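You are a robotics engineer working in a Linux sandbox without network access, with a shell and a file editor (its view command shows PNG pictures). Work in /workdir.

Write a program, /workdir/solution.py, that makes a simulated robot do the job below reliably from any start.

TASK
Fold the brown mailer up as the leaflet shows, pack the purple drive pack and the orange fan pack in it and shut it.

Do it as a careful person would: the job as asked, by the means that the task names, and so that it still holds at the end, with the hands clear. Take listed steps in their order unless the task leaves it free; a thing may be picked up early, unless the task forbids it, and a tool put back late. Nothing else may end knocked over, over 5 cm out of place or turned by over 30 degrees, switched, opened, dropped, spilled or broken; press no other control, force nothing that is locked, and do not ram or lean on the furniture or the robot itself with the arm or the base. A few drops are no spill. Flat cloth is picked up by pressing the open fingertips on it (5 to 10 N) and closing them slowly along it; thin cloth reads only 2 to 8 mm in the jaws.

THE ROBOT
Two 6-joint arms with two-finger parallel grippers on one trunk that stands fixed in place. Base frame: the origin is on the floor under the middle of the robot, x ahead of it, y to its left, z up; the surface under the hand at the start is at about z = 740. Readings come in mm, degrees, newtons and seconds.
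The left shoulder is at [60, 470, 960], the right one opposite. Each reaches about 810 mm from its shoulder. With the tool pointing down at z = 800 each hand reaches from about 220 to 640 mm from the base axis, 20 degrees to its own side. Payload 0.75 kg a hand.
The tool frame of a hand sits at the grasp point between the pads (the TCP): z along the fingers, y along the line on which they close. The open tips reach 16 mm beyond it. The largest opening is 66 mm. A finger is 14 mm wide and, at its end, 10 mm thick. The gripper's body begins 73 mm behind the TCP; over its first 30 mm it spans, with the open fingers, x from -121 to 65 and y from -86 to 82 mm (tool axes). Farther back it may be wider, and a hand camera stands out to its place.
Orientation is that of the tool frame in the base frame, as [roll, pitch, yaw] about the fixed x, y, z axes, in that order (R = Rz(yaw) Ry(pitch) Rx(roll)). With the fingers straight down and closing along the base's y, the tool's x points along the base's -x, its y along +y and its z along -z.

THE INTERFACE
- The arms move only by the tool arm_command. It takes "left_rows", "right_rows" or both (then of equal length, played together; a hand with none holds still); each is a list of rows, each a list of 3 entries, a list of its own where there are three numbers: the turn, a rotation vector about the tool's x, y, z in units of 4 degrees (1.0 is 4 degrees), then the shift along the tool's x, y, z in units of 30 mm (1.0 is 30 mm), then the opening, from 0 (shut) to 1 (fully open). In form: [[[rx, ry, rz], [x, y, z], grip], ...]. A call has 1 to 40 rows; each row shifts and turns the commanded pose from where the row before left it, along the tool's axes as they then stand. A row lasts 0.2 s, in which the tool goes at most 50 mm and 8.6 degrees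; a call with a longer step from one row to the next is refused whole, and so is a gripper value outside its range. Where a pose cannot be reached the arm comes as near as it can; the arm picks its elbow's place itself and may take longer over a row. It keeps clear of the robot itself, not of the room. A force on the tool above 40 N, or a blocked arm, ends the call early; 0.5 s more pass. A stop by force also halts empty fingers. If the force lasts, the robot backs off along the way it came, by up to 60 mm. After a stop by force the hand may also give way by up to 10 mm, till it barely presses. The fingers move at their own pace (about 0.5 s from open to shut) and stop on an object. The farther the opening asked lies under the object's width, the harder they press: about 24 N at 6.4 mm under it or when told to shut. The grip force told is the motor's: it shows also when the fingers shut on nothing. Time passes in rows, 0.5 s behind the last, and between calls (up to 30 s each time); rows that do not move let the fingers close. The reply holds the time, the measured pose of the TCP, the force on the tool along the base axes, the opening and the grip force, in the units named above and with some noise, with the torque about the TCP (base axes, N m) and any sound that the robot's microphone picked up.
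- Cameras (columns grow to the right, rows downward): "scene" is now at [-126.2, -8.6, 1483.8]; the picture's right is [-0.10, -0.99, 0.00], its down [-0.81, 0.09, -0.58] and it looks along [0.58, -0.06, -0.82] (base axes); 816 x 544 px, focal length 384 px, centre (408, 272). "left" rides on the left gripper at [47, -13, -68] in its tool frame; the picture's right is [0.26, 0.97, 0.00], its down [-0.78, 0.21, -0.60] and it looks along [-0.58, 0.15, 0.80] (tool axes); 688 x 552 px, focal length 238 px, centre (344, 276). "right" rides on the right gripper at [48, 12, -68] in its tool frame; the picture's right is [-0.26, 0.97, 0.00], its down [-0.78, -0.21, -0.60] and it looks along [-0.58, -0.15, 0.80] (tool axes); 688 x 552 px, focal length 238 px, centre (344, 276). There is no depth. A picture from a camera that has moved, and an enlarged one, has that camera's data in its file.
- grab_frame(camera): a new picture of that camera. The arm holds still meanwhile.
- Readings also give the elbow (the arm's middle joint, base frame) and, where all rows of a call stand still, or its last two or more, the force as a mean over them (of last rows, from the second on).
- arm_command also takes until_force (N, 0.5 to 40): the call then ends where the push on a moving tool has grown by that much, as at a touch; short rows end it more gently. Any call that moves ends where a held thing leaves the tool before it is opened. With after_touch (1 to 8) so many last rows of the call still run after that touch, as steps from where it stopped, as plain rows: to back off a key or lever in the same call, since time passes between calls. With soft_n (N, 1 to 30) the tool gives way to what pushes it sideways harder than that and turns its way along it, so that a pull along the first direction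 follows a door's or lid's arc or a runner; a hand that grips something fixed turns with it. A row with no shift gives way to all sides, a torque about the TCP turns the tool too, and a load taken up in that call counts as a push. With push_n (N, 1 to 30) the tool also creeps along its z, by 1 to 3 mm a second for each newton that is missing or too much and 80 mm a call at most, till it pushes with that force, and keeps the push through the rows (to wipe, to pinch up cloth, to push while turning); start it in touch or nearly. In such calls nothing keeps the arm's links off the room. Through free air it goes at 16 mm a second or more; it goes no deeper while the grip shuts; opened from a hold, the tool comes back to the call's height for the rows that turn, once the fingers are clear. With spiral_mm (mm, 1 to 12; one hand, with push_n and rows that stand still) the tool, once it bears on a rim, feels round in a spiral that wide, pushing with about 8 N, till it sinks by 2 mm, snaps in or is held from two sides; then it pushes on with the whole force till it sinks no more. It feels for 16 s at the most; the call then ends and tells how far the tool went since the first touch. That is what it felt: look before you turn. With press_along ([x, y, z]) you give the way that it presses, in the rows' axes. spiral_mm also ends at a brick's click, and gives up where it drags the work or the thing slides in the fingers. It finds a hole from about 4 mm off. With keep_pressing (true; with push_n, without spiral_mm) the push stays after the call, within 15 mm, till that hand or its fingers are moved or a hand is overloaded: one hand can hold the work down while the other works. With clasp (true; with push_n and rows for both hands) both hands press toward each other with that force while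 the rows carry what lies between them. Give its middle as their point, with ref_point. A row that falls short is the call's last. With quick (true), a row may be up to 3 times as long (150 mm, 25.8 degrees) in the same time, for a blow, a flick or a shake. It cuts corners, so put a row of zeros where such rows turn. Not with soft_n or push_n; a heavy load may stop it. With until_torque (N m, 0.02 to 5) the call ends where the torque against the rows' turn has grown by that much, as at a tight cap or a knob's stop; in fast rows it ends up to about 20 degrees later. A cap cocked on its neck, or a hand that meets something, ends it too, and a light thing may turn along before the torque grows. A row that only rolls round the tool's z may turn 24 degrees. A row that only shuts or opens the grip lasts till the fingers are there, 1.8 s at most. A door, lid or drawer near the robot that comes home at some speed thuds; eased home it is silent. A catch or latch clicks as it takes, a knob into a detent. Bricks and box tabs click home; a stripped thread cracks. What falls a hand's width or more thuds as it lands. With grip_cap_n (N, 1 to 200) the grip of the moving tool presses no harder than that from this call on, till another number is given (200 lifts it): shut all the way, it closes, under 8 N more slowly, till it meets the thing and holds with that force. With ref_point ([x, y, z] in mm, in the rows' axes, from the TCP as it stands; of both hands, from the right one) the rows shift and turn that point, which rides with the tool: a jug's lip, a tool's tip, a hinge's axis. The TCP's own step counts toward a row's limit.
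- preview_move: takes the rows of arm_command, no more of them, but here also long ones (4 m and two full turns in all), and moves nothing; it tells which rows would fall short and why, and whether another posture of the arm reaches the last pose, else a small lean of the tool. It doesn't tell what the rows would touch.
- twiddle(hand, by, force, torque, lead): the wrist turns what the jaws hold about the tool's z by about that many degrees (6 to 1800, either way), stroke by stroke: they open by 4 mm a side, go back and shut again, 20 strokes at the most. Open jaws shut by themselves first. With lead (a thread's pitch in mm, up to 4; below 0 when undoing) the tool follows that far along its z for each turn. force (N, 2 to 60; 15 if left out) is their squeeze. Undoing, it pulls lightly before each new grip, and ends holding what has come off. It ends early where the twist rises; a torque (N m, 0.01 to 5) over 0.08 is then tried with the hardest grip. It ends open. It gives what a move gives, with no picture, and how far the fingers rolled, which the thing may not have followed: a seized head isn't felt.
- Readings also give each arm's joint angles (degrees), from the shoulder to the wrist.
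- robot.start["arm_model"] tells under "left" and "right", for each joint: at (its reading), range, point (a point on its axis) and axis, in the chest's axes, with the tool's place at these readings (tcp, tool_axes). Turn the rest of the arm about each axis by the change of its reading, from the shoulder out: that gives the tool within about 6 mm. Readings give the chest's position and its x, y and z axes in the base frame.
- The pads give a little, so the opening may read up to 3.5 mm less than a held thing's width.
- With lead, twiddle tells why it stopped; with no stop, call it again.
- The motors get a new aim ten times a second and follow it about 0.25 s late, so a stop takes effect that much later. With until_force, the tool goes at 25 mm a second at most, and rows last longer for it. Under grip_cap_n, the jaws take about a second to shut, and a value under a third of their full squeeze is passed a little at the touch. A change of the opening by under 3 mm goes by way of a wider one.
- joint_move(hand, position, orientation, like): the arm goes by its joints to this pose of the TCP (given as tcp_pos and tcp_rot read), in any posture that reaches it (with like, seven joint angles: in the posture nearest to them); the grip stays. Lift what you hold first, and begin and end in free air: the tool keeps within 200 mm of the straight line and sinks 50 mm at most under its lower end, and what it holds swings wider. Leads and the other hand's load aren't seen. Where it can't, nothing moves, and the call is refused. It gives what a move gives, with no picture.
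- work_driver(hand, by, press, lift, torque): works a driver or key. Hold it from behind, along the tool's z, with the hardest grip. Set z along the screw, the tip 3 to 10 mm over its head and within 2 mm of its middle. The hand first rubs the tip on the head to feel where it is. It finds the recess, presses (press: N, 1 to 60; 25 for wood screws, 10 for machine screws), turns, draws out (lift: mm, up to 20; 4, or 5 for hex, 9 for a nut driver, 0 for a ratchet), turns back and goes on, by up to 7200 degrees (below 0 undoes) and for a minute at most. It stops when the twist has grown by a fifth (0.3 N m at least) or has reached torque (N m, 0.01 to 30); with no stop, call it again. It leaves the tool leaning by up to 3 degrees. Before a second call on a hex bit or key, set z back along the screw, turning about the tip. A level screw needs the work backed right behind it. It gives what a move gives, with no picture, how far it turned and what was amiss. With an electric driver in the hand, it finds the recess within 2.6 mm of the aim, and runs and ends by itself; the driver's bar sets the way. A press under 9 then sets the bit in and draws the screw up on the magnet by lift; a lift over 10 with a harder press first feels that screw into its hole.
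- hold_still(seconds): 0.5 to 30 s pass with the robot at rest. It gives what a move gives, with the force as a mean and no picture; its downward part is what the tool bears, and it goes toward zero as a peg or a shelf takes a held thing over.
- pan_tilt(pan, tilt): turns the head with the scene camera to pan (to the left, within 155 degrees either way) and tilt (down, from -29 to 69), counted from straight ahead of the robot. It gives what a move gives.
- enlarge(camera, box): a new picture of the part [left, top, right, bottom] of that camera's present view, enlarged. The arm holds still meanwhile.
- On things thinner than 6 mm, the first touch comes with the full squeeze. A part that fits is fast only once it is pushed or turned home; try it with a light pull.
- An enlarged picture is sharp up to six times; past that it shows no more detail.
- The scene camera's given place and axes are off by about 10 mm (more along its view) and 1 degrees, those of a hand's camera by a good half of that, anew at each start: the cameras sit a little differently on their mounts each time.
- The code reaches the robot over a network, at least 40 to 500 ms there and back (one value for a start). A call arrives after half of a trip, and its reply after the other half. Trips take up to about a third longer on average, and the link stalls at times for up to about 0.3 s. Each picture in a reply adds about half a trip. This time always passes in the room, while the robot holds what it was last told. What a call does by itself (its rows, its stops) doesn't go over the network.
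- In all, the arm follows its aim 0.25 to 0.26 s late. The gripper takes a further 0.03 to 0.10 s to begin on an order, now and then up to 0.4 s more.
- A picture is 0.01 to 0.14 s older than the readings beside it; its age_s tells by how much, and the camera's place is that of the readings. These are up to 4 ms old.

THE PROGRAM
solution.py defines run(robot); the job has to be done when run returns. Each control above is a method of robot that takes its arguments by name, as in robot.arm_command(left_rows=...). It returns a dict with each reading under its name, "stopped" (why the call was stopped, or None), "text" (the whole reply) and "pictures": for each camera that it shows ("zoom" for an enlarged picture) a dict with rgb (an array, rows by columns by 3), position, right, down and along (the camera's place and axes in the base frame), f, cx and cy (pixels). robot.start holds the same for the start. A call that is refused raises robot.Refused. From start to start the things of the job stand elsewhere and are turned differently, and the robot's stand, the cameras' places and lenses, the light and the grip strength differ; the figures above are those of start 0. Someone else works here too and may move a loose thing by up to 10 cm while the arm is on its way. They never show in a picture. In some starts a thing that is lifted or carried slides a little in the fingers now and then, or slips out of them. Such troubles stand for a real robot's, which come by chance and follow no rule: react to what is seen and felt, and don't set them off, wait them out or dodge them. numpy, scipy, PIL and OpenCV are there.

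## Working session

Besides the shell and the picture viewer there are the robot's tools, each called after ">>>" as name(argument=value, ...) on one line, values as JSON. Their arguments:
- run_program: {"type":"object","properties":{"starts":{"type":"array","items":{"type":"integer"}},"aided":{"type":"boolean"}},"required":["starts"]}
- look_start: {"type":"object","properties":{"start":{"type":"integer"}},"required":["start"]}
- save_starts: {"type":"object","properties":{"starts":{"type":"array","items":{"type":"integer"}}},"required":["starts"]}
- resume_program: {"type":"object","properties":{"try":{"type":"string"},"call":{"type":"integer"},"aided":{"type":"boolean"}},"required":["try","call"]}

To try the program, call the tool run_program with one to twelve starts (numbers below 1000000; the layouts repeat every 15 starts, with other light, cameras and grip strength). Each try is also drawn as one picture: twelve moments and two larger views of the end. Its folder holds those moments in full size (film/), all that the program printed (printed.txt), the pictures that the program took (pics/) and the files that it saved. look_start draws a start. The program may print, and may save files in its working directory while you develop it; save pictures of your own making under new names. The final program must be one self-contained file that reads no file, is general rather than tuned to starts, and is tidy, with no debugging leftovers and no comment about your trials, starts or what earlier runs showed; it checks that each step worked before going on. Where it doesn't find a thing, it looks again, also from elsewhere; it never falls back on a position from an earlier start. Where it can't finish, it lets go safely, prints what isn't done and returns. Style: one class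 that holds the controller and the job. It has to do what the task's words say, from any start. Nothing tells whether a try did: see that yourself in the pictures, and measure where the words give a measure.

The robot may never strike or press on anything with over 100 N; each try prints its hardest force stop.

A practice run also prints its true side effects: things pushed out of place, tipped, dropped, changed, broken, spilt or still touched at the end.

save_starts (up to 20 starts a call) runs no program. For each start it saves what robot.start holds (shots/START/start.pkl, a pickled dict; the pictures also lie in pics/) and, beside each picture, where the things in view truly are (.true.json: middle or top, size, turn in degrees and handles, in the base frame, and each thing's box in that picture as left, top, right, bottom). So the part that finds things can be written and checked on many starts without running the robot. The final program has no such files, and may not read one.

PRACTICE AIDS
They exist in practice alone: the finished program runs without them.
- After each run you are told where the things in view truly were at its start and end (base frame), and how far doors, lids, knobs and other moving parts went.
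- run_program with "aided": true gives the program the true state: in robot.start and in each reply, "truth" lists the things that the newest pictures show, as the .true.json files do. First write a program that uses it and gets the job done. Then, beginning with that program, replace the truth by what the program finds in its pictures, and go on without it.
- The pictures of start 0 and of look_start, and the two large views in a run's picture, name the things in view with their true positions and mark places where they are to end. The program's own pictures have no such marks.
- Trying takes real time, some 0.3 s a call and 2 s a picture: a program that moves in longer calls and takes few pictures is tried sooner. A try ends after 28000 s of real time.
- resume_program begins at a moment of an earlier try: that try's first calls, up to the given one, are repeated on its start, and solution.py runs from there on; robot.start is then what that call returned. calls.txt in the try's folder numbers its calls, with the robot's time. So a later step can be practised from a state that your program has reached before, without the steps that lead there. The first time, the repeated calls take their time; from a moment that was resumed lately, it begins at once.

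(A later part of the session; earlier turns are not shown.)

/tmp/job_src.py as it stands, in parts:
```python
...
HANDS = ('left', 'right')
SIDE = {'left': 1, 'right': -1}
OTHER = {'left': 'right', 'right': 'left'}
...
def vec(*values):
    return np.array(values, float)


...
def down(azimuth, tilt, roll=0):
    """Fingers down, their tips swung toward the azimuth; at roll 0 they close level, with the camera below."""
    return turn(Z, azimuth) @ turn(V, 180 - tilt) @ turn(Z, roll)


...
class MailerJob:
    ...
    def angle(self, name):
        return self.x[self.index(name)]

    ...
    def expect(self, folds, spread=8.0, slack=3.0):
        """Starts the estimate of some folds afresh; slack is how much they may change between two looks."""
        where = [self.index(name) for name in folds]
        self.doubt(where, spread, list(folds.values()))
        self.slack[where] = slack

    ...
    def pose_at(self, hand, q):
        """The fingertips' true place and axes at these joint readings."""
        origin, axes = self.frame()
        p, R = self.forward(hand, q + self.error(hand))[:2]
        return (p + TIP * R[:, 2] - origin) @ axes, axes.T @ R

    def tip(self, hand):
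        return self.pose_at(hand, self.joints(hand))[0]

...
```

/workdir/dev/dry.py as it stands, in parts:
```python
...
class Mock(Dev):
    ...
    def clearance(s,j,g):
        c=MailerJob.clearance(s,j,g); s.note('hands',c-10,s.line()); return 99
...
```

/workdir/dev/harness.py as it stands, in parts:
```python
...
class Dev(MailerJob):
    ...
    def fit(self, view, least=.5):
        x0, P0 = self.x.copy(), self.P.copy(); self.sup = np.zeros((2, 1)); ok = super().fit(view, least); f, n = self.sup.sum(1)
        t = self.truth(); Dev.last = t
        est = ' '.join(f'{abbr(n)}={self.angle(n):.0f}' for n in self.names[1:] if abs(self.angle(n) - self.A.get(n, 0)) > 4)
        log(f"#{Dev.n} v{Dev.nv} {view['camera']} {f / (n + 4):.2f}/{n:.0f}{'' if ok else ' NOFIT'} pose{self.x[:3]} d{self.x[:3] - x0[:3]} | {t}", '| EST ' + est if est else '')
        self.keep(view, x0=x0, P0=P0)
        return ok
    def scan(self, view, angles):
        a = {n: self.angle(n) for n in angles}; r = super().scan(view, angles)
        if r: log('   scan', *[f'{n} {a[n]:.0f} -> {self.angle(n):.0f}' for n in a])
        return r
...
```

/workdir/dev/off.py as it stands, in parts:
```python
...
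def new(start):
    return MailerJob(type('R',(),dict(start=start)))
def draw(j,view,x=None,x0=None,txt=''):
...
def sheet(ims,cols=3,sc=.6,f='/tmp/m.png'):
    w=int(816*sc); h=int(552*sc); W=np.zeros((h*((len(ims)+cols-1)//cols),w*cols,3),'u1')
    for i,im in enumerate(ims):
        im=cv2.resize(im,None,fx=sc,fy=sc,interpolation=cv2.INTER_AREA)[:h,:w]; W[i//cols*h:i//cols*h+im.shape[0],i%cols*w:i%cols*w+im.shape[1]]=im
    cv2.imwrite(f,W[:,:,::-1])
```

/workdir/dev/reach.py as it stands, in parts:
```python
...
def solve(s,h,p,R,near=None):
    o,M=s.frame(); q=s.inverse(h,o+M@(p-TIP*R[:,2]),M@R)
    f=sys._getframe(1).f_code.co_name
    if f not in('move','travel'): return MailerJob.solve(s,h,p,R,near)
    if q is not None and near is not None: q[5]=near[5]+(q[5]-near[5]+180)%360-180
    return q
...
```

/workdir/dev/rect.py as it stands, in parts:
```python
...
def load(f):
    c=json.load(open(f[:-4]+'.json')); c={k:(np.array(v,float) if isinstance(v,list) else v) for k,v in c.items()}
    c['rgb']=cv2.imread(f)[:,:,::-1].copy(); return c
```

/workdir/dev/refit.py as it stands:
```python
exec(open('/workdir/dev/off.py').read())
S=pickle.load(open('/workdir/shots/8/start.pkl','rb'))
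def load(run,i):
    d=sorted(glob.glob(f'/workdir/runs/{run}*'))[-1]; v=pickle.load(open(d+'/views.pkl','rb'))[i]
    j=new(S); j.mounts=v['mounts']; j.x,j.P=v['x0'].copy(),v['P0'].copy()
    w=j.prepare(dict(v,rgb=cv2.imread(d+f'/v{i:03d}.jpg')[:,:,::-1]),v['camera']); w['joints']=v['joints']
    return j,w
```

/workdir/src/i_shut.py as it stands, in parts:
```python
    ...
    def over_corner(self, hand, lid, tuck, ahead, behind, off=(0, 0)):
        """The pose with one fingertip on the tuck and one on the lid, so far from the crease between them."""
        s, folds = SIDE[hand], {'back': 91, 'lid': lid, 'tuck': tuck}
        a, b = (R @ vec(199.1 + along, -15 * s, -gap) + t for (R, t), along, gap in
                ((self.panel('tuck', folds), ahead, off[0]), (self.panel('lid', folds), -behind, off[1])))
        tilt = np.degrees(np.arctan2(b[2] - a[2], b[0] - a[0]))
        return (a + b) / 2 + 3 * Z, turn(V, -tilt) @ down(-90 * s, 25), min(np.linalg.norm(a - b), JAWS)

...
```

View /tmp/m.png

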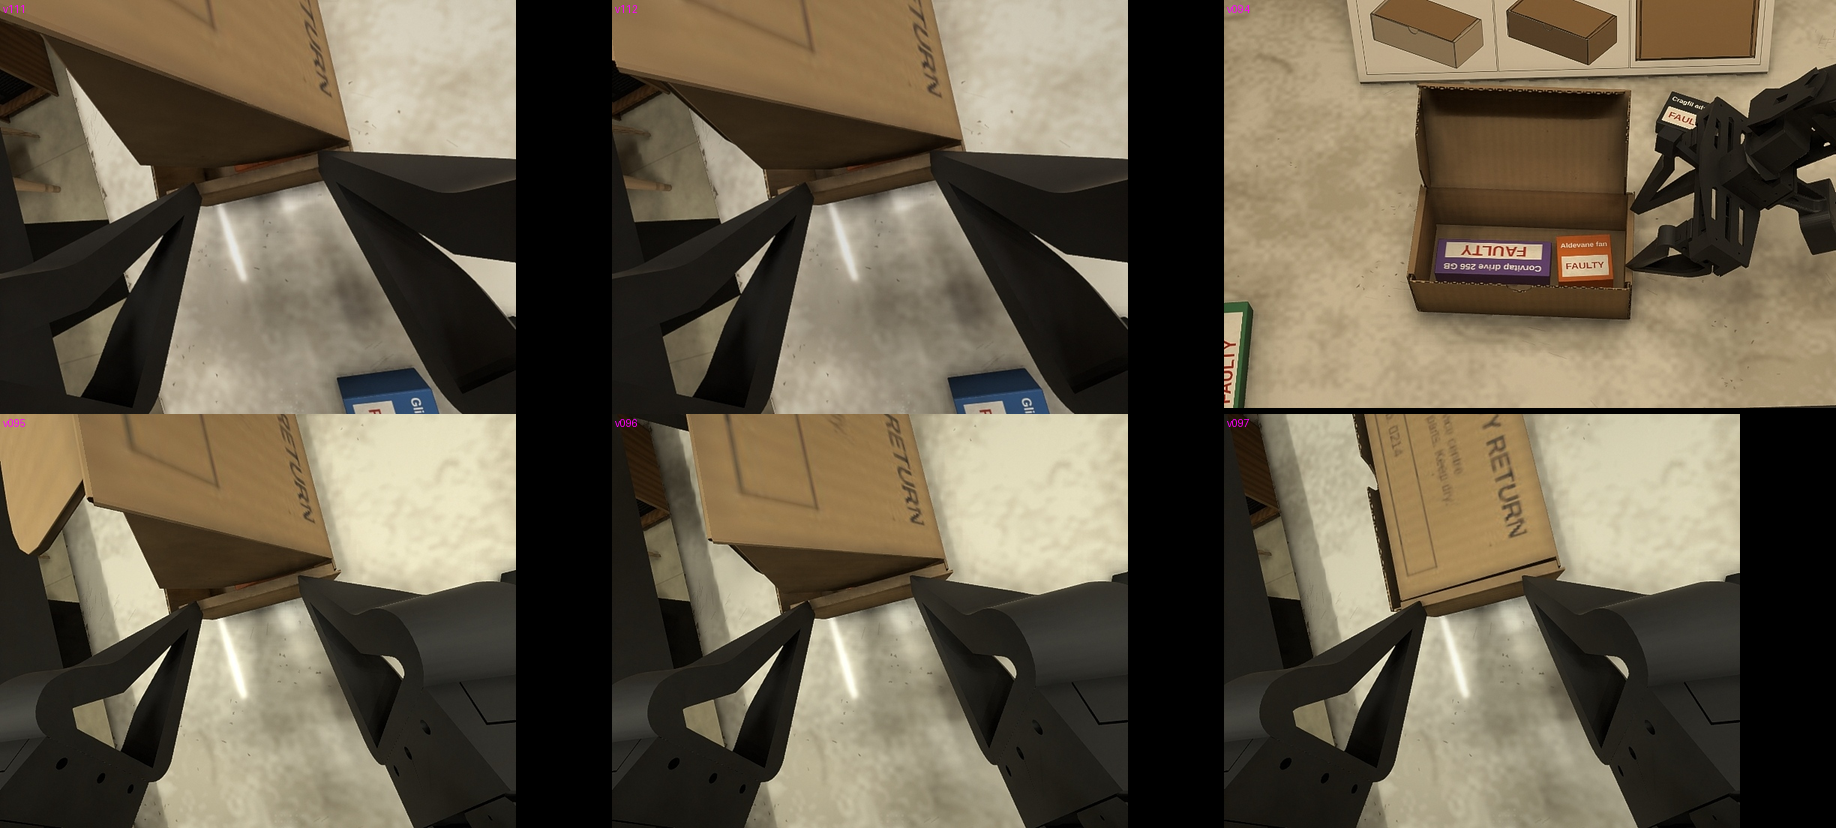

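```bash
cd /workdir; sed -n '/^== fold_wing_left/,/^== tuck_in+ /p' runs/054_start5/log.txt | cut -c1-230 | head -70; echo; sed -n '/^== lower_lid/,/^== end/p' runs/054_start4/log.txt | cut -c1-170 | head -50
```

```text
== fold_wing_left call 484 t=1457
   !! moved 485 purple drive pack [401.0, 104.0, 750.0] [404.0, 101.0, 751.0]
   !! moved 485 orange fan pack [389.0, 24.0, 751.0] [395.0, 20.0, 752.0]
#485 l[ 68  68 108] e[ 0.7 -0.8  0.7] F[0 0 0] w1.4 | base[ 4 -1  3] 1 tilt2 lid=-19
#486 l[ 68  68 108] e[ 0.8 -0.8  0.9] F[ 0  0 -1] w39.7 | base[ 4 -1  1] 1
#487 l[ 68 165 108] e[ 0.1 -2.4  1.4] F[-1  0  0] w39.7 | 
#493 v103 right 0.86/162 pose[392.3  74.5  -8.2] d[ 0.8 -0.1  1.6] | base[ 3 -1  1] -1 | EST Rw=87
#494 r[  0 -97  58] e[0.3 2.1 2.5] F[0 0 2] w59.6 | 
#495 r[  0 -97  56] e[0.6 1.1 3.1] F[ 1 -2 20] w59.6 | base[ 3 -1  1] -1 Rfe=90 Ro=90
#499 v104 left 0.65/83 NOFIT pose[392.3  74.5  -8.2] d[0. 0. 0.] | base[3 0 1] -1 | EST Rw=87
#500 v105 scene 0.92/302 pose[395.5  72.4  -8. ] d[ 3.2 -2.1  0.2] | base[-1  1  1] -1 | EST Rw=87
#500 v106 left 0.63/90 pose[395.8  72.3  -8.2] d[ 0.3 -0.1 -0.2] | base[-1  2  1] -1 | EST Rw=88
#501 l[ 92 124 102] e[-0.5 -0.2 -0.8] F[ 2  0 -2] w0.0 H[0 1 3][ 0 -2 17] | 
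#502 l[ 56  42 113] e[ 1.  -0.  -0.4] F[-1  0  0] w22.1 | base[-1  3  1] -1 B=90 Lw=156
#504 l[ 41  42 117] e[-0.2  0.4 -2.8] F[ 2  0 -2] w65.7 | base[-1  3  1] -1 Lw=93
#505 l[ 41 125 117] e[-0.3  0.  -0.9] F[ 0  0 -1] w65.7 | base[-1  3  1] -1
#509 v107 scene 0.91/308 pose[395.8  74.2  -8.3] d[-0.   1.9 -0.1] | base[-1  2  1] -1 | EST Rw=87
== lower_lid call 509 t=1545
#512 l[ 81  10 138] e[ 0.1  1.4 -3. ] F[-3  2  0] w0.0 | base[-1  2  1] -1 lid=-9
#513 l[-14  10  94] e[-0.1  2.1 -0.7] F[ 1 -1  0] w0.0 | base[-3  3  1] 0 B=91 lid=65
#515 l[ 52  10 134] e[-1.3  1.2 -1.1] F[-2  1  0] w0.0 H[-1 1 0][ 0 -1 15] | base[-3  3  1] 0 lid=38
   scan lid 36 -> 42 tuck 69 -> 58
#517 v108 right 0.82/95 pose[394.5  77.9  -7.5] d[-1.4  3.7  0.8] | base[-1  0  1] -1 | EST tuck=58 Rw=86
   watch lid 39/38.4 tuck 58/70.8 holder [  -1.3 -102.5   54.8]
== tuck_in call 517 t=1588
#520 l[-27 -15 123] e[-0.3  0.1 -1.1] F[-1  1  0] w50.1 | base[-1  0  1] -1 tuck=74
#521 l[-23 -15 115] e[-0.9  0.  -2.6] F[ 0  0 -1] w49.0 | base[-1  0  1] -1 lid=41 tuck=94 Rt=90
#522 l[-20 -15 108] e[-1.6 -0.4 -2.3] F[-2  0 -1] w47.2 | base[-1  0  1] -1 lid=45 tuck=106
#523 l[-18 -15 100] e[ 1.7 -1.4  1. ] F[ 0 -1  1] w39.6 | base[-2  1  1] -1 tuck=120
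#524 v109 right 0.85/99 pose[392.5  79.2  -7.2] d[-1.9  1.3  0.3] | base[0 0 1] -1 | EST Rw=86
   watch lid 44/43.2 tuck 116/119.8 holder [  -1.3 -103.1   53.4]
#525 l[-23 -15  92] e[ 2.  -2.1  0.3] F[-1 -1  0] w35.2 | base[0 0 1] -1 lid=54 tuck=118
#526 l[-26 -15  86] e[ 0.3  0.5 -1.1] F[-1 -1  1] w31.6 | base[-1  0  1] -1 lid=62 tuck=116
#527 l[-29 -15  82] e[ 4.3 -1.4  3.2] F[ 0 -1  1] w28.6 | base[-1  0  1] -1 tuck=120
   !! 528 left hand out of reach, approached as far as the arm can: row 1 (row 1: the arm can't take that pose from this posture; short by 7.0 mm and 2.0 degree
#528 l[-31 -15  79] e[ 5.2 -0.6  5. ] F[-1 -1  2] w29.8 | base[-1  0  1] -1 lid=65 tuck=116
   !! 529 left hand out of reach, approached as far as the arm can: row 1 (row 1: the arm can't take that pose from this posture; short by 6.0 mm and 3.0 degree
#529 l[-37 -15  78] e[10.4  0.5  5.6] F[-2  1  0] w35.6 | base[-1  0  1] -1 tuck=108
   !! 530 left hand out of reach, approached as far as the arm can: row 1 (row 1: the arm can't take that pose from this posture; short by 6.0 mm and 3.0 degree
#530 l[-45 -15  72] e[16.6  1.2  9.2] F[-1  1  2] w41.0 | base[-1  0  1] -1 tuck=102
#531 l[-49 -15  63] e[20.8 -2.5  7.9] F[2 2 5] w54.3 | base[-1  0  1] -1
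#532 l[-49 -15  53] e[25.6 -1.8 18.5] F[ 1  6 12] w53.4 | base[-1  0  1] -1 F=91 tuck=107
#533 l[-49 -15  53] e[26.5 -1.8 19.2] F[-2  4 15] w53.0 | base[-1  0  1] -1
#535 l[-49 -15 103] e[ 2.7 -1.2 10.1] F[ 2 -2  0] w54.2 | base[-1  0  1] 0 lid=67
#544 v110 right 0.82/159 pose[390.6  79.9  -6.5] d[-2.   0.7  0.7] | base[3 2 1] -2 | EST F=81 lid=92 tuck=90 Rw=85
#545 r[  0 -97  58] e[-0.4 -0.3  0.1] F[1 0 0] w59.5 | 
#546 r[  0 -97  56] e[-0.6 -0.8 -2.9] F[ 0  0 15] w59.5 | base[3 2 1] -1
   scan lid 92 -> 66 tuck 90 -> 94
#547 v111 right 0.86/93 pose[390.8  81.5  -6.3] d[0.2 1.6 0.2] | base[3 0 1] -1 | EST F=82 tuck=95 Rw=86
   watch lid 68/66.4 tuck 95/106.3 holder [ -1.1 -99.4  54.2]
== tuck_in+ call 547 t=1691

== lower_lid call 469 t=1311
#472 l[ 82  10 137] e[ 1.3  1.9 -1.7] F[-2  0 -1] w0.1 | base[-5  1  1] -1 lid=-17
#473 l[-14  10  94] e[0.8 1.8 1.6] F[1 0 1] w0.1 | base[-5  1  1] 0 lid=62 tuck=71
#475 l[ 52  10 134] e[0.8 1.2 0.2] F[ 1 -1  0] w0.1 | base[-5  1  1] 0 lid=36
   scan lid 36 -> 42 tuck 67 -> 58
#477 v95 right 0.83/88 pose[375.1  41.2  -4.2] d[-1.3  1.   0. ] | base[-4  0  1] 0 | EST tuck=58
   watch lid 37/36.2 tuck 58/70.8 holder [ -2.4 -99.9  56. ]
== tuck_in call 477 t=1353
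#480 l[-25 -15 126] e[-0.2  1.8 -1.4] F[ 1 -1 -1] w50.2 | base[-4  1  1] 0
#481 l[-23 -15 115] e[-1.7  0.3 -1.4] F[-1 -1  0] w49.8 | base[-4  1  1] 0 lid=40 tuck=90
#482 l[-20 -15 108] e[-0.6  1.6  0.5] F[ 0 -2  0] w47.1 | base[-4  1  1] 0 tuck=103
#483 l[-18 -15 100] e[-3.3 -0.1 -0.7] F[-1  1  0] w39.8 | base[-4  1  1] 0 lid=45 tuck=111
#484 v96 right 0.86/94 pose[373.9  41.5  -4.1] d[-1.2  0.2  0.1] | base[-3  1  1] 0 | EST tuck=116
   watch lid 46/44.9 tuck 116/110.9 holder [  -2.4 -100.1   54.5]
#485 l[-23 -15  92] e[-2.2  0.3  0.9] F[0 0 1] w35.2 | base[-3  1  1] -1 lid=54 tuck=108
#486 l[-26 -15  86] e[-3.9  1.1 -1.3] F[-1  1  0] w31.8 | base[-3  1  1] -1 lid=62 tuck=104
#487 l[-29 -15  82] e[-1.6 -0.   1.5] F[-1  1  2] w31.4 | base[-3  1  1] -1
#488 l[-31 -15  79] e[-0.7 -0.3  2.2] F[ 0 -2  2] w28.5 | base[-3  1  1] -1 lid=66
#489 l[-37 -15  78] e[2.3 1.1 2.7] F[0 1 0] w39.2 | base[-3  1  1] -1 tuck=101
#490 l[-45 -15  72] e[3.9 0.7 3.7] F[0 0 0] w49.5 | base[-3  1  1] -1 lid=73
#491 l[-49 -15  63] e[2.2 1.3 3.1] F[2 0 1] w54.5 | base[-3  1  1] -1 lid=82 tuck=95
#492 l[-49 -15  53] e[1.4 1.2 1.1] F[ 1 -2  0] w54.5 | base[-3  1  1] -1 lid=90 tuck=89
#493 l[-49 -15  53] e[ 0.8  0.9 -0.5] F[ 0 -2  5] w54.6 | base[-3  1  1] -1
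#495 l[-49 -15 103] e[ 1.   1.6 -1.1] F[1 0 0] w54.6 H[-2 0 -1][-2 -2 14] | base[-3  2  1] -1
   scan lid 90 -> 90 tuck 90 -> 46
#498 v97 right 0.91/116 pose[373.7  43.1  -4.2] d[-0.2  1.6 -0.2] | base[-3  1  1] -1 | EST tuck=46
   watch lid 91/90.9 tuck 46/88.6 holder [  -2.  -101.7   53.9]
== end call 501 t=1435
```

```bash
cd /workdir; cat dev/dry.py dev/reach.py; cat > /tmp/t1.py <<'E'
exec(open('/workdir/dev/off.py').read())
S=pickle.load(open('/workdir/shots/8/start.pkl','rb'))
j=new(S)
steps=[(36,70,36,10,(8,12)),(42, 86, 36, 16, (0, 8)), (44, 101, 36, 20, (0, 8)), (47, 115, 36, 24, (0, 4)),(53, 115, 35, 25), (59, 113, 31, 25), (64, 109, 26, 25), (68, 104, 21, 25), (71, 100, 18, 25, (10, 0)),(78, 95, 10, 25, (22, 0)), (86, 90, 4, 25, (28, 0)), (92, 90, 4, 25, (28, 0))]
for pose in ((392,79,-7),(375,41,-4),(345,90,0),(345,0,0),(400,0,0)):
  j.x[:3]=pose
  for hand in HANDS:
    for lean in (5,15,25,40):
        qs=[];cl=[]
        o=OTHER[hand]; qo=j.solve(o,vec(0,97.5*SIDE[o],56.5),down(-90*SIDE[o],38,180))
        for st in steps:
            p,R,w=j.over_corner(hand,*st); R=R@down(-90*SIDE[hand],25).T@down(-90*SIDE[hand],lean)
            q=j.solve(hand,p,R); qs.append(q if q is not None else np.full(6,np.nan))
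            if q is not None and qo is not None: cl.append(j.clearance({hand:q,o:qo},{hand:w,o:60}))
        qs=np.array(qs); print(pose,hand,lean,'q4',np.round(qs[:,4]).astype(int) if not np.isnan(qs).any() else qs[:,4],'q3 rng',np.round([np.nanmin(qs[:,3]),np.nanmax(qs[:,3])]),'clear',np.round(min(cl+[999])))
E
python3 /tmp/t1.py 2>&1 | cut -c1-170
```

```text
"""dry.py [x,y,yaw ...]: run solution.py's job on a kinematic mock."""
import sys,os,pickle,io
os.makedirs('/tmp/dry',exist_ok=True); os.chdir('/tmp/dry')
src=open('/workdir/solution.py').read(); exec(compile(src,'solution.py','exec'))
S=pickle.load(open('/workdir/shots/8/start.pkl','rb'))
DRY=True
class Mock(Dev):
    def call(s,name,**a):
        s.clicks+=sys._getframe(1).f_code.co_name=='squeeze' or sys._getframe(2).f_code.co_name=='squeeze'; Dev.n+=1; s.rows+=len(a.get('left_rows') or a.get('right_rows') or []); return {'stopped':None,'text':''}
    def joints(s,h): return s.aim[h] if h in s.aim else MailerJob.joints(s,h)
    def look(s,c,*a,**k): pass
    def gauge(s,*a): pass
    def view_of_mailer(s,c): return None
    def fit(s,v,least=0): return True
    def fit_fingertips(s,v): return True
    def find_mailer(s): pass
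    def survey(s):
        s.things=np.zeros((len(BENCH_Y),len(BENCH_X)),bool); s.beyond=s.things.copy(); s.edge=200; s.packs={'orange':vec(400,-330,20),'purple':vec(450,360,-30)}
    def find_pack(s,n): return s.packs[n]
    def spot(s,v,n): return s.packs[n]
    def check_hold(s,h): pass
    def see_hold(s,h): pass
    def pinch(s,h): s.go(h,(None,None,0),least=4)
    def lay_out(s): pass
    def stow(s,h):
        n=s.held[h]; MailerJob.stow(s,h); o,M=s.frame(); s.packs[n]=vec(*(o+M@vec(5,STOWED[n],0))[:2],s.x[2]+90)
    def let_go(s): raise RuntimeError([f'{f.name}:{f.lineno}' for f in traceback.extract_tb(sys.exc_info()[2]) if f.filename=='solution.py' and f.name not in('play','move','go')][1:],str(sys.exc_info()[1]),getattr(s,'why',''))
    def picture(s,*a): pass
    def tell(s,hs=()): pass
    def cheat(s): pass
    def truth(s): s.A={"lid":99}; return ""
    def zoom(s,*a): pass
    def measure(s,*a,**k): return True
    def mark(s,n): s.stage=n
    def solve(s,h,p,R):
        q=MailerJob.solve(s,h,p,R)
        if q is None:
            o,M=s.frame(); r=s.inverse(h,o+M@(p-TIP*R[:,2]),M@R); s.why=None if r is None else (r-s.error(h)).round()
        return q
    def note(s,k,v,w):
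        k=(s.stage,k)
        if v<s.worst.get(k,(1e9,))[0]: s.worst[k]=(v,w)
    def clearance(s,j,g):
        c=MailerJob.clearance(s,j,g); s.note('hands',c-10,s.line()); return 99
    def line(s):
        f=sys._getframe(); L=[]
        while f:
            if f.f_code.co_filename=='solution.py' and f.f_code.co_name not in('play','move','go','travel'): L.append(f.f_lineno)
            f=f.f_back
        return L[:2]
    def play(s,tracks):
        Rs,ts=s.placed(s.x)
        for h,t in tracks.items():
            for q,g,F in t:
                p,R=s.forward(h,q)[:2]; X=s.body_points(h,g)@R.T+p; B=X[:6*63]
                s.note(h[0]+' platform',np.maximum(X[:,0]-184,X[:,2]-846).min(),s.line()); s.note(h[0]+' table',B[:,2].min()-TABLE-20,s.line())
                s.note(h[0]+' elbow',q[2]-18,s.line()); s.note(h[0]+' wrist',q[4]-12,s.line()); s.note(h[0]+' limit',min((q-LOW)[[0,1,3,5]].min(),(HIGH-q).min())-5,s.line()+[int(np.argmin(np.minimum(q-LOW,HIGH-q)))])
                for k,(n,l) in enumerate(s.hulls):
                    Y=(B-ts[k])@Rs[k]; d=np.maximum((Y[:,:2]@n.T-l).max(1),np.abs(Y[:,2]-1)-1); i=d.argmin(); s.note(h[0]+' '+['rail','motor','D405','arm','cube','wrist'][i//63]+'/'+abbr(s.names[k]),d[i]-6,s.line())
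        MailerJob.play(s,tracks)
for P in ([tuple(map(float,a.split(','))) for a in sys.argv[1:]] or [(345,-30,0),(385,-20,0),(345,20,0),(385,90,0)]):
    j=Mock(type("R",(),dict(start=S,preview_move=lambda **k:dict(text="")))); j.worst={}; j.stage=''; j.rows=0; j.x[:3]=P; j.A={}
    if 'RESUME' in globals() and len(sys.argv)==1:
        import zlib; d=pickle.loads(zlib.decompress(base64.b64decode(RESUME)))[1]; j.__dict__.update(d); P=j.x[:3].round()
    else:
        for h in HANDS: j.aim[h]=j.inverse(h,vec(330,390*SIDE[h],996),down(0,0))
    try: job(j); e=''
    except RuntimeError as x: e=f'FAILED {x}'
    except Failed as x: e=f'FAILED {x} q={getattr(j,"why","")} {[f.lineno for f in traceback.extract_tb(x.__traceback__) if f.filename=="solution.py" and f.name not in("play","move","go","travel")]}'
    print(P,f'{j.rows/5:.0f}s',e,'; '.join(f'{k[1]} {v:.0f} {w}' for k,(v,w) in j.worst.items() if v<0))
    if 'RESUME' in globals() and len(sys.argv)==1: break
"""reach.py x,y,yaw ...: joint / platform / hand margins of solution.py's job per step (fast, never fails on limits)"""
src=open('/workdir/dev/dry.py').read(); exec(src[:src.index('for P in')])
import multiprocessing as mp
def solve(s,h,p,R,near=None):
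    o,M=s.frame(); q=s.inverse(h,o+M@(p-TIP*R[:,2]),M@R)
    f=sys._getframe(1).f_code.co_name
    if f not in('move','travel'): return MailerJob.solve(s,h,p,R,near)
    if q is not None and near is not None: q[5]=near[5]+(q[5]-near[5]+180)%360-180
    return q
def where():
    f=sys._getframe(); L=[]
    while f:
        if f.f_code.co_filename=='solution.py' and f.f_code.co_name not in('play','move','go','travel','steps','set_down','pry','squeeze'): L.append(f'{f.f_code.co_name}:{f.f_lineno}')
        f=f.f_back
    return L[0]
def play(s,tracks):
    w=where(); s.stage=w.split(':')[0]; w=w.split(':')[1]
    for h,t in tracks.items():
        for q,g,F in t[::-2]:
            p,R=s.forward(h,q)[:2]; X=s.body_points(h,g)[:6*63]@R.T+p
            s.note(h[0]+' plat',np.maximum(X[:,0]-180,X[:,2]-845).min(),w); s.note(h[0]+' q4',q[4]-6,w)
            m=np.minimum(q-LOW,HIGH-q); s.note(h[0]+f' q{m.argmin()}',m.min()-3,w); s.note(h[0]+' q2',q[2]-15,w)
            s.note('hands',MailerJob.clearance(s,{**s.aim,h:q},{**s.grip,h:g})-8,w)
        s.aim[h],s.grip[h],s.load[h]=t[-1]
Mock.solve=solve; Mock.play=play; Mock.room=lambda s,*a:99
def one(P):
    j=Mock(type("R",(),dict(start=S))); j.worst={}; j.stage=''; j.rows=0; j.x[:3]=P; j.A={}
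    for h in HANDS: j.aim[h]=j.inverse(h,vec(330,390*SIDE[h],996),down(0,0))
    try: job(j); e=''
    except RuntimeError as x: e=f'FAILED {x}'
    except Failed as x: e=f'FAILED {x} {[f.name for f in traceback.extract_tb(x.__traceback__)][2:4]}'
    return f'{P} {e} '+'; '.join(f'{k[0]}:{w} {k[1]} {v:.0f}' for k,(v,w) in j.worst.items() if v<-.5)
with mp.Pool(2) as pool:
    for r in pool.imap(one,[tuple(map(int,a.split(','))) for a in sys.argv[1:]]): print(r,flush=True)
(392, 79, -7) left 5 q4 [66 45 39 35 34 34 34 36 44 52 53 45] q3 rng [-51.   2.] clear 21.0
(392, 79, -7) left 15 q4 [56 33 25 21 20 19 19 22 32 41 42 34] q3 rng [-61.  14.] clear 41.0
(392, 79, -7) left 25 q4 [48 23 12  6  7  7  4  9 22 34 35 26] q3 rng [-105.   32.] clear 60.0
(392, 79, -7) left 40 q4 [42 22 17 17 19 20 19 18 24 32 33 27] q3 rng [ 52. 146.] clear 70.0
(392, 79, -7) right 5 q4 [ nan  nan 81.8 75.2 73.1 72.6 73.9 77.4  nan  nan  nan  nan] q3 rng [-35. -23.] clear 32.0
(392, 79, -7) right 15 q4 [ nan 61.7 56.7 53.8 52.8 52.3 52.6 54.  58.9 64.7 64.8 58.9] q3 rng [-38.   3.] clear 41.0
(392, 79, -7) right 25 q4 [58 43 38 36 36 35 35 36 40 45 45 40] q3 rng [-45.  10.] clear 60.0
(392, 79, -7) right 40 q4 [35 17 13 13 14 14 11 10 15 23 23 17] q3 rng [-79.  36.] clear 70.0
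(375, 41, -4) left 5 q4 [69 51 45 42 41 41 41 43 49 56 56 49] q3 rng [-47.   2.] clear 21.0
(375, 41, -4) left 15 q4 [57 37 30 28 27 27 26 28 35 43 44 36] q3 rng [-55.  11.] clear 41.0
(375, 41, -4) left 25 q4 [47 24 15 13 13 13 11 13 22 32 33 25] q3 rng [-79.  27.] clear 60.0
(375, 41, -4) left 40 q4 [37 16 10 12 15 16 13 12 18 27 28 22] q3 rng [ 51. 169.] clear 70.0
(375, 41, -4) right 5 q4 [88 69 64 61 60 60 60 61 66 72 72 66] q3 rng [-39.   0.] clear 21.0
(375, 41, -4) right 15 q4 [67 51 47 44 44 43 43 44 48 54 54 48] q3 rng [-43.   6.] clear 41.0
(375, 41, -4) right 25 q4 [51 34 30 29 28 28 27 27 32 38 38 32] q3 rng [-53.  14.] clear 60.0
(375, 41, -4) right 40 q4 [32 12  6  9 11 11  7  3 11 20 21 14] q3 rng [-114.   52.] clear 70.0
(345, 90, 0) left 5 q4 [62 46 43 41 41 41 40 40 43 49 49 43] q3 rng [-52.   1.] clear 21.0
(345, 90, 0) left 15 q4 [50 32 28 28 28 28 26 25 29 36 36 29] q3 rng [-65.  11.] clear 41.0
(345, 90, 0) left 25 q4 [40 18 13 15 17 17 13 10 16 25 26 17] q3 rng [-96.  31.] clear 60.0
(345, 90, 0) left 40 q4 [31.4 11.9 11.1  nan  nan  nan  nan 14.9 15.6 22.6 24.  19.5] q3 rng [ 58. 154.] clear 70.0
(345, 90, 0) right 5 q4 [ nan 78.1 71.2 67.1 65.7 65.2 66.1 68.4 75.2 84.5 85.1 75.7] q3 rng [-36.  -0.] clear 21.0
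(345, 90, 0) right 15 q4 [76 57 52 49 48 47 48 49 54 60 60 54] q3 rng [-40.   5.] clear 41.0
(345, 90, 0) right 25 q4 [56 39 34 32 31 31 31 32 37 43 43 37] q3 rng [-47.  12.] clear 60.0
(345, 90, 0) right 40 q4 [35 15  9  9 11 11  8  7 14 23 24 17] q3 rng [-92.  43.] clear 70.0
(345, 0, 0) left 5 q4 [73 58 54 52 51 50 50 51 55 60 60 55] q3 rng [-43.   1.] clear 21.0
(345, 0, 0) left 15 q4 [58 42 38 36 36 36 35 35 39 45 45 39] q3 rng [-51.   7.] clear 41.0
(345, 0, 0) left 25 q4 [45 27 22 22 22 22 20 19 24 31 32 25] q3 rng [-67.  20.] clear 60.0
(345, 0, 0) left 40 q4 [30.2  8.3  nan  9.8 13.4 14.1 10.1  5.  10.  19.4 20.8 14.2] q3 rng [-157.  169.] clear 70.0
(345, 0, 0) right 5 q4 [73 58 54 52 51 50 50 51 55 60 60 55] q3 rng [-43.   1.] clear 21.0
(345, 0, 0) right 15 q4 [58 42 38 36 36 36 35 35 39 45 45 39] q3 rng [-51.   7.] clear 41.0
(345, 0, 0) right 25 q4 [45 27 22 22 22 22 20 19 24 31 32 25] q3 rng [-67.  20.] clear 60.0
(345, 0, 0) right 40 q4 [30.2  8.3  nan  9.8 13.4 14.1 10.1  5.  10.  19.4 20.8 14.2] q3 rng [-157.  169.] clear 70.0
(400, 0, 0) left 5 q4 [80 60 54 51 49 49 50 52 58 65 65 59] q3 rng [-41.   1.] clear 21.0
(400, 0, 0) left 15 q4 [64 44 38 35 34 34 34 36 42 50 50 43] q3 rng [-46.   8.] clear 41.0
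(400, 0, 0) left 25 q4 [51 30 23 20 19 19 18 20 28 37 38 30] q3 rng [-58.  21.] clear 60.0
(400, 0, 0) left 40 q4 [36.5 14.3  5.   nan  8.5  9.3  6.1  5.8 15.6 25.3 26.5 19.4] q3 rng [-169.  168.] clear 70.0
(400, 0, 0) right 5 q4 [80 60 54 51 49 49 50 52 58 65 65 59] q3 rng [-41.   1.] clear 21.0
(400, 0, 0) right 15 q4 [64 44 38 35 34 34 34 36 42 50 50 43] q3 rng [-46.   8.] clear 41.0
(400, 0, 0) right 25 q4 [51 30 23 20 19 19 18 20 28 37 38 30] q3 rng [-58.  21.] clear 60.0
(400, 0, 0) right 40 q4 [36.5 14.3  5.   nan  8.5  9.3  6.1  5.8 15.6 25.3 26.5 19.4] q3 rng [-169.  168.] clear 70.0
```

```bash
cd /workdir; cat > /tmp/t2.py <<'E'
exec(open('/workdir/dev/refit.py').read())
ims=[]
for run in ('054_start0','054_start2','054_start5'):
    V_=pickle.load(open(f'/workdir/runs/{run}/views.pkl','rb'))
    for v in V_:
        if v['camera'] in HANDS and v['A'].get('lid',0)>25:
            j,w=load(run,v['i']); h=v['camera']; tip=j.pose_at(h,v['joints'])[0]
            if tip[2]<70: continue
            j.expect({'lid':36,'tuck':70,'back':90},(5,5,2)); j.scan(w,{'lid': np.arange(24, 93, 6), 'tuck': np.arange(10, 125, 12)}); ok=j.fit(w,.55)
            t=f"{run[-1]} v{v['i']} {j.angle('lid'):.0f}/{v['A']['lid']:.0f} {j.angle('tuck'):.0f}/{v['A']['tuck']:.0f}"; print(t,ok,tip.round()); ims.append(draw(j,w,txt=t))
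sheet(ims[:1]+ims[3:11],3,.6)
E
python3 /tmp/t2.py
```

```text
0 v110 37/37 70/72 True [   2. -128.   91.]
0 v114 38/37 68/72 True [  -3. -128.   91.]
0 v118 42/37 60/72 True [   1. -126.   91.]
0 v122 37/36 70/72 True [   1. -128.   93.]
0 v127 46/47 73/72 True [   1. -129.   92.]
2 v85 36/35 71/71 True [  -3. -128.   91.]
2 v89 34/34 72/71 True [  -0. -127.   92.]
2 v93 35/35 71/71 True [  -0. -127.   91.]
5 v110 67/66 100/106 True [  -2. -127.   93.]
5 v114 42/40 72/72 True [  -0. -127.   91.]
5 v118 42/40 72/72 True [   0. -129.   91.]
5 v124 42/40 72/73 True [   0. -128.   92.]
```

View /tmp/m.png

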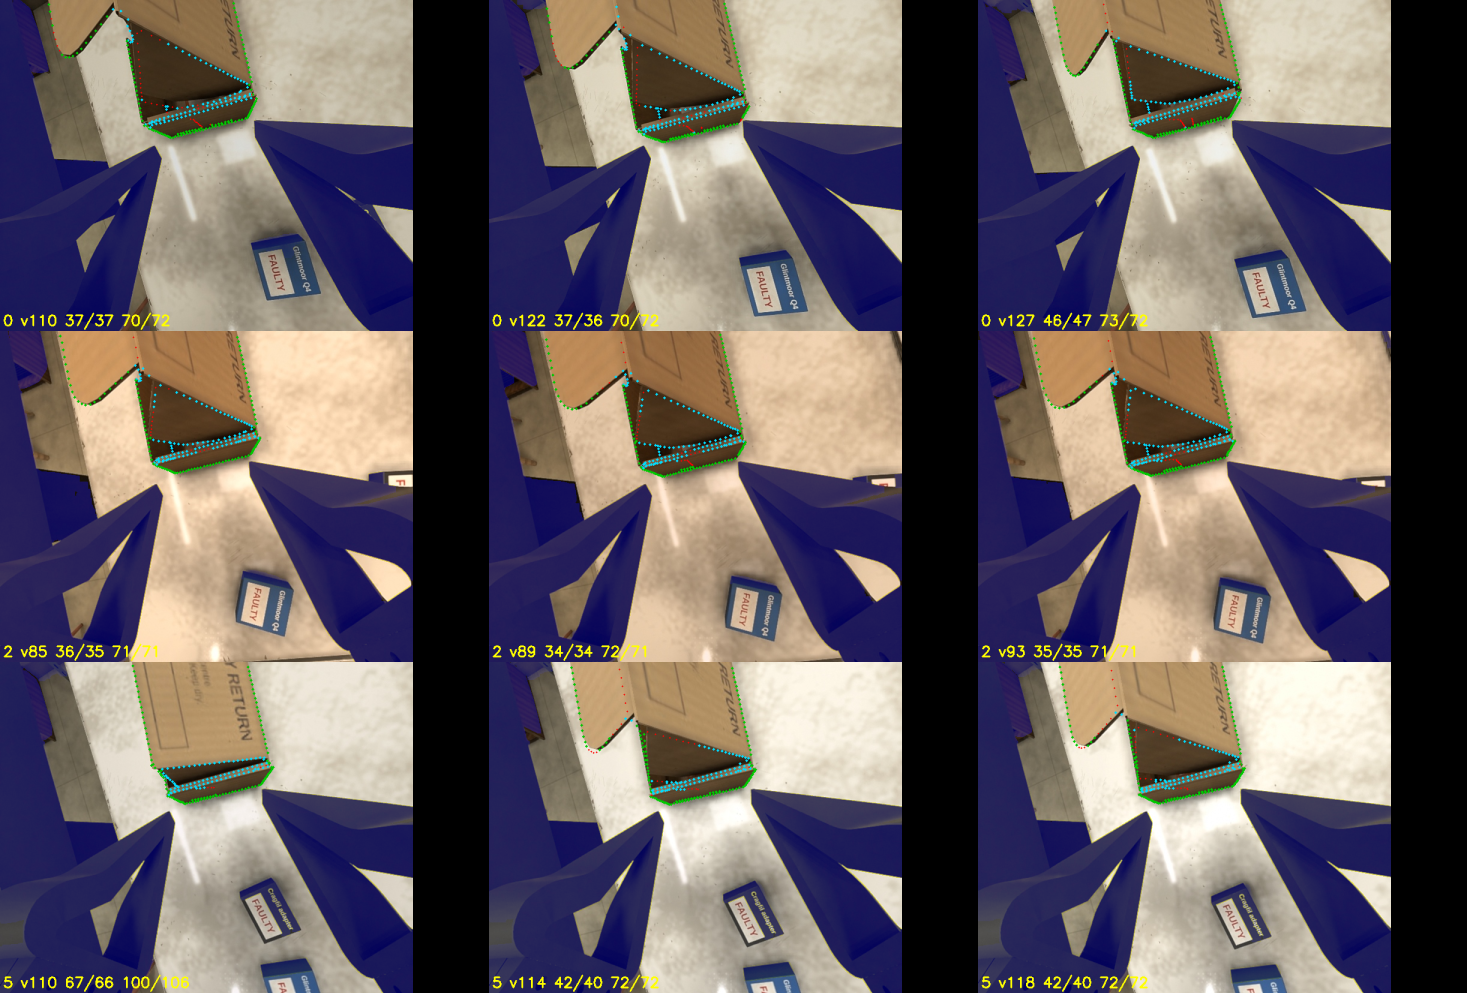

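```bash
cd /workdir; for s in 0 5 9; do sed -n '/^== raise_back_left call/,/^== fold_ear_right_back/p' runs/054_start$s/log.txt | cut -c1-190 | head -$([ $s = 9 ] && echo 52 || echo 24); echo; done
```

```text
== raise_back_left call 140 t=387
#143 v41 right 0.69/96 NOFIT pose[356.6  92.9  -3.3] d[0. 0. 0.] | base[0 3 1] 0 
#144 v42 scene 0.94/341 pose[356.6  92.9  -3.3] d[-0.  0.  0.] | base[0 3 1] 0 
#144 v43 right 0.69/96 pose[356.4  93.1  -3.4] d[-0.2  0.2 -0.1] | base[0 3 1] 0 
#145 r[155 -50   8] e[ 0.6 -0.6 -0. ] F[ 0  0 -1] w0.0 | 
#146 r[155 -50   7] e[ 0.7 -0.6  0.5] F[ 4  5 15] w0.0 | 
#149 v44 left 0.87/67 pose[356.2  93.5  -3.6] d[-0.1  0.4 -0.3] | base[0 2 1] 1 
#150 l[155 150   6] e[ 1.  -0.1  0.7] F[ 2 -1 -1] w0.0 H[ 0 -1 0][ 5 6 15] | 
#151 l[155 150   4] e[-0.1 -0.   1.4] F[2 1 3] w0.0 H[ 0 -1 0][ 2 2 16] | base[0 1 1] 1
#152 l[155 144   4] e[ 0.2 -3.   1.3] F[1 4 0] w0.0 | base[0 2 1] 1
#153 l[155 121  35] e[-0.1 -1.8 -0.1] F[ 0 -1 -1] w0.0 | base[1 3 1] 1
#154 l[158 150  30] e[-1.3  1.5 -1.1] F[-2  1 -1] w0.0 | 
#155 l[158 140  32] e[-0.2  1.   1. ] F[-1 -1 -1] w36.1 | 
#156 l[158 103  17] e[0.3 0.4 0.6] F[0 0 0] w18.1 | 
#157 l[158 103  17] e[-1.3  0.5 -1. ] F[-3  1  0] w0.2 | 
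   !! Failed: 157 the left fingers missed the card
#158 l[158 118  36] e[0.4 0.4 1. ] F[3 0 0] w0.2 | 
#159 l[158 174  93] e[0.  0.2 0.5] F[ 4  0 -1] w0.2 | 
#160 r[155 -50   7] e[-0.6  1.1  1.9] F[ 0  2 -1] w0.0 | base[0 5 1] 1
#161 r[147 -61  26] e[-1.2 -2.  -6.1] F[ 3  2 -1] w0.0 | base[0 2 1] -0
#162 r[ 116 -107   84] e[ 0.1 -2.5 -5.9] F[ 0  1 -1] w0.0 | 
#169 v45 scene 0.94/373 pose[355.9  93.   -4.2] d[-0.4 -0.5 -0.5] | base[0 3 1] 0 
== raise_back_left+ call 169 t=466
#172 v46 right 0.67/96 NOFIT pose[355.9  93.   -4.2] d[0. 0. 0.] | base[0 3 1] 0 

== raise_back_left call 88 t=254
#91 v32 right 0.66/99 NOFIT pose[358.5  82.4  -6.2] d[0. 0. 0.] | base[2 1 1] -1 
#92 v33 scene 0.92/342 pose[358.5  82.4  -6.2] d[0. 0. 0.] | base[2 1 1] -1 
#92 v34 right 0.66/99 pose[358.9  82.3  -6.1] d[ 0.3 -0.1  0.1] | base[2 1 1] -1 
#93 r[155 -50   8] e[-0.   0.5 -0. ] F[-2 -1  0] w0.3 | 
#94 r[155 -50   7] e[-0.2  0.6  0.6] F[ 3  3 15] w0.3 | 
#97 v35 left 0.78/32 pose[358.8  82.7  -6. ] d[-0.   0.4  0.2] | base[2 1 1] -1 
#98 l[155 150   6] e[ 1.3 -1.7  0.5] F[ 3 -2  0] w0.0 H[0 0 1][ 3 5 15] | 
#99 l[155 150   4] e[-1.4 -0.5  0.4] F[-1  1  2] w0.0 | 
#100 l[155 144   4] e[ 1.7 -2.7  0.2] F[-2  5  2] w0.0 | 
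#101 l[155 121  35] e[ 1.8 -1.   1.5] F[1 0 1] w0.0 H[0 0 1][-1 -2 16] | base[2 1 1] -1 Lw=18
#102 l[158 150  30] e[-0.8 -0.8 -3.3] F[1 0 0] w0.0 | base[2 1 1] -1
#103 l[158 140  32] e[0.4 0.1 1.4] F[-3  1  0] w36.0 | 
#104 l[158 103  17] e[ 8.2 19.8 -0. ] F[-5 12  3] w19.5 H[ 1 -2 1][-3 -5 20] | base[5 4 1] -3 Lw=11
#105 l[158 103  17] e[ 9.2 19.8 -1. ] F[-2 11  2] w0.0 H[ 2 -3 1][ 1 -2 18] | base[6 2 1] -3 Lw=15
   !! Failed: 105 the left fingers missed the card
#106 l[158 118  36] e[-0.7  1.1 -2.5] F[-3  1 -1] w0.0 | base[6 1 1] -3 Lw=19
#107 l[158 174  93] e[ 0.3  1.2 -3.6] F[-1  0  0] w0.0 | base[6 1 1] -3
#108 r[155 -51   7] e[0.1 1.8 1.6] F[0 1 1] w0.3 | base[6 4 1] -3
#109 r[147 -62  26] e[-1.8 -2.3 -3.7] F[0 1 0] w0.3 | base[5 4 1] -3
#110 r[ 115 -108   84] e[ 0.8 -1.1 -2.9] F[0 1 0] w0.3 | 
#117 v36 scene 0.92/375 pose[361.5  84.7  -8.1] d[ 2.7  2.  -2.1] | base[2 2 1] -1 
== raise_back_left+ call 117 t=332
#120 v37 right 0.64/101 NOFIT pose[361.5  84.7  -8.1] d[0. 0. 0.] | base[2 2 1] -1 

== raise_back_left call 90 t=239
#93 v35 right 0.66/90 NOFIT pose[388.8  31.4  -2.5] d[0. 0. 0.] | base[5 2 1] 1 
#94 v36 scene 0.92/344 pose[388.8  31.4  -2.5] d[0. 0. 0.] | base[5 2 1] 1 
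#94 v37 right 0.66/90 pose[390.1  31.4  -2.3] d[ 1.3 -0.1  0.2] | base[4 2 1] 0 
#95 r[155 -50   8] e[-1.4  0.9  1.6] F[-1 -1  0] w0.1 | 
#96 r[155 -50   7] e[0.1 2.  1.9] F[ 7  5 13] w0.1 | base[5 3 1] 0
#99 v38 left 0.84/61 pose[390.3  32.   -2.5] d[ 0.2  0.6 -0.2] | base[5 1 1] 0 
#100 l[155 150   6] e[ 0.4 -0.1  0.6] F[-2  2  0] w0.0 H[-1 1 2][ 5 5 15] | base[4 1 1] 0
#101 l[155 150   4] e[-0.5  0.5  0.1] F[ 2 -1  4] w0.0 | 
#102 l[155 144   4] e[-0.3 -2.3  0.1] F[-2  4  4] w0.0 | 
#103 l[155 121  35] e[2.3 1.9 0.2] F[0 1 0] w0.0 H[-1 0 2][ 1 2 16] | base[5 2 1] -1 Lw=52
#104 l[158 150  30] e[-1.9  1.  -6. ] F[-1  2 -2] w0.0 | base[5 2 1] -1 Lw=24
#105 l[158 140  32] e[ 1.1 -0.4  3.4] F[-2  0 -1] w36.0 | base[5 2 1] -1
#106 l[158 103  17] e[ 3.  -0.5  0.8] F[ 3 -1 -1] w18.1 | base[5 2 1] -1 Lw=34
   !! stop 107 stopped in row 6 (left hand): the held thing left the tool; the commanded pose is now the measured one
#108 l[158 103  17] e[ 0.7 -1.5  1.8] F[ 1 -2 -2] w1.2 | base[5 2 1] -1 Lw=45
#108 l[158 103  17] e[ 0.7 -1.5  1.8] F[ 1 -2 -2] w1.2 | base[5 2 1] -1
#112 v39 right 0.88/80 pose[390.2  31.6  -2.6] d[-0.2 -0.3 -0.1] | base[6 3 3] -0 tilt1 
#113 r[ -5 -30   8] e[2.1 0.8 5.8] F[-2 -3 -1] w0.1 | base[7 3 3] -0 tilt1
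#114 r[ -5 -30   7] e[ 1.1  0.1 -0.7] F[ 1  3 10] w0.1 | base[7 2 1] -0 B=4 lid=-4
#115 l[ 48 110 111] e[ 4.  -0.3  4.8] F[ 3 -1 -6] w1.2 | base[5 2 3] 1 tilt1 B=84 lid=6 Lw=-0
#116 l[ 48 110 111] e[2.6 0.2 3.6] F[ 0 -1 -3] w1.2 H[0 0 0][ 0 2 10] | base[5 2 2] 1 tilt1
#117 l[ 48 110 111] e[0.9 0.6 2.5] F[ 0  0 -1] w1.2 | base[4 2 1] 2
#121 l[ -3 108  83] e[10.5  0.4 26.8] F[-3  4 14] w1.3 | base[-15  -2   4] 2 tilt2 B=105 lid=-2 Lw=-24
#123 l[ 50 110 108] e[2.8 0.8 6.8] F[ 0  0 -1] w1.2 | base[-15   2   4] 1 tilt4 B=72 lid=3 Lw=0
#124 l[ 68 110 108] e[ 3.2 -1.  12.3] F[-1  1  1] w1.2 | base[-6  0  8] 1 tilt8 B=63
#125 l[ 68 110 108] e[ 3.2 -1.1 12.4] F[-1  0  0] w39.8 | base[-11   0   1] 3 lid=1
#126 l[ 68 165 108] e[-1.  -0.6  4. ] F[-1  1 -1] w39.8 | base[-12   1   1] 4 B=58
#130 v40 scene 0.84/414 pose[374.5  30.9   1.4] d[-15.6  -0.7   4. ] | base[4 2 1] -0 
== raise_back_left+ call 130 t=367
#134 v41 left 0.63/101 NOFIT pose[374.5  30.9   1.4] d[0. 0. 0.] | base[4 2 1] -0 
#135 v42 scene 0.84/414 pose[374.4  30.9   1.4] d[-0.1 -0.  -0. ] | base[4 2 1] -0 
#135 v43 left 0.60/99 pose[373.9  33.4   1.3] d[-0.5  2.5 -0.1] | base[4 0 1] -0 
#136 l[107 110  94] e[ 0.5  0.8 -3.9] F[1 0 0] w29.9 | 
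#137 l[107 110  94] e[-1.  -0.1 -5. ] F[-2  0  1] w0.8 | base[ 6 -2  1] -0
#138 l[107 110  94] e[-1.   1.1 -5.9] F[0 1 3] w0.8 | base[5 1 1] -0
#139 l[ -3 108  83] e[-1.1 -1.2  1.8] F[-4  1  8] w0.8 | base[-6 -2  2] -1 tilt1 B=141 lid=-40 Lbe=-3 Lw=-22
#141 l[ 50 110 108] e[-0.2  0.3 -5. ] F[ 0 -1 -2] w0.8 | base[-3  0  3] -2 tilt1 B=96 lid=-19 Lbe=-1 Lw=3
#142 l[ 68 110 108] e[ 0.5 -0.1 -3. ] F[ 3  0 -2] w0.8 | base[11 -3  2] 2 tilt1 B=88 Lw=-2
#143 l[ 68 110 108] e[ 0.4 -0.1 -3.1] F[ 0  0 -1] w39.6 | base[10 -3  1] 2 B=80
#144 l[ 68 165 108] e[-0.   1.1 -5.8] F[0 1 0] w39.6 | base[10 -3  1] 2
#148 v44 scene 0.91/406 pose[380.3  31.4   3.3] d[ 6.4 -2.   2. ] | base[ 4 -1  1] -0 
== fold_ear_right_back call 148 t=434
```

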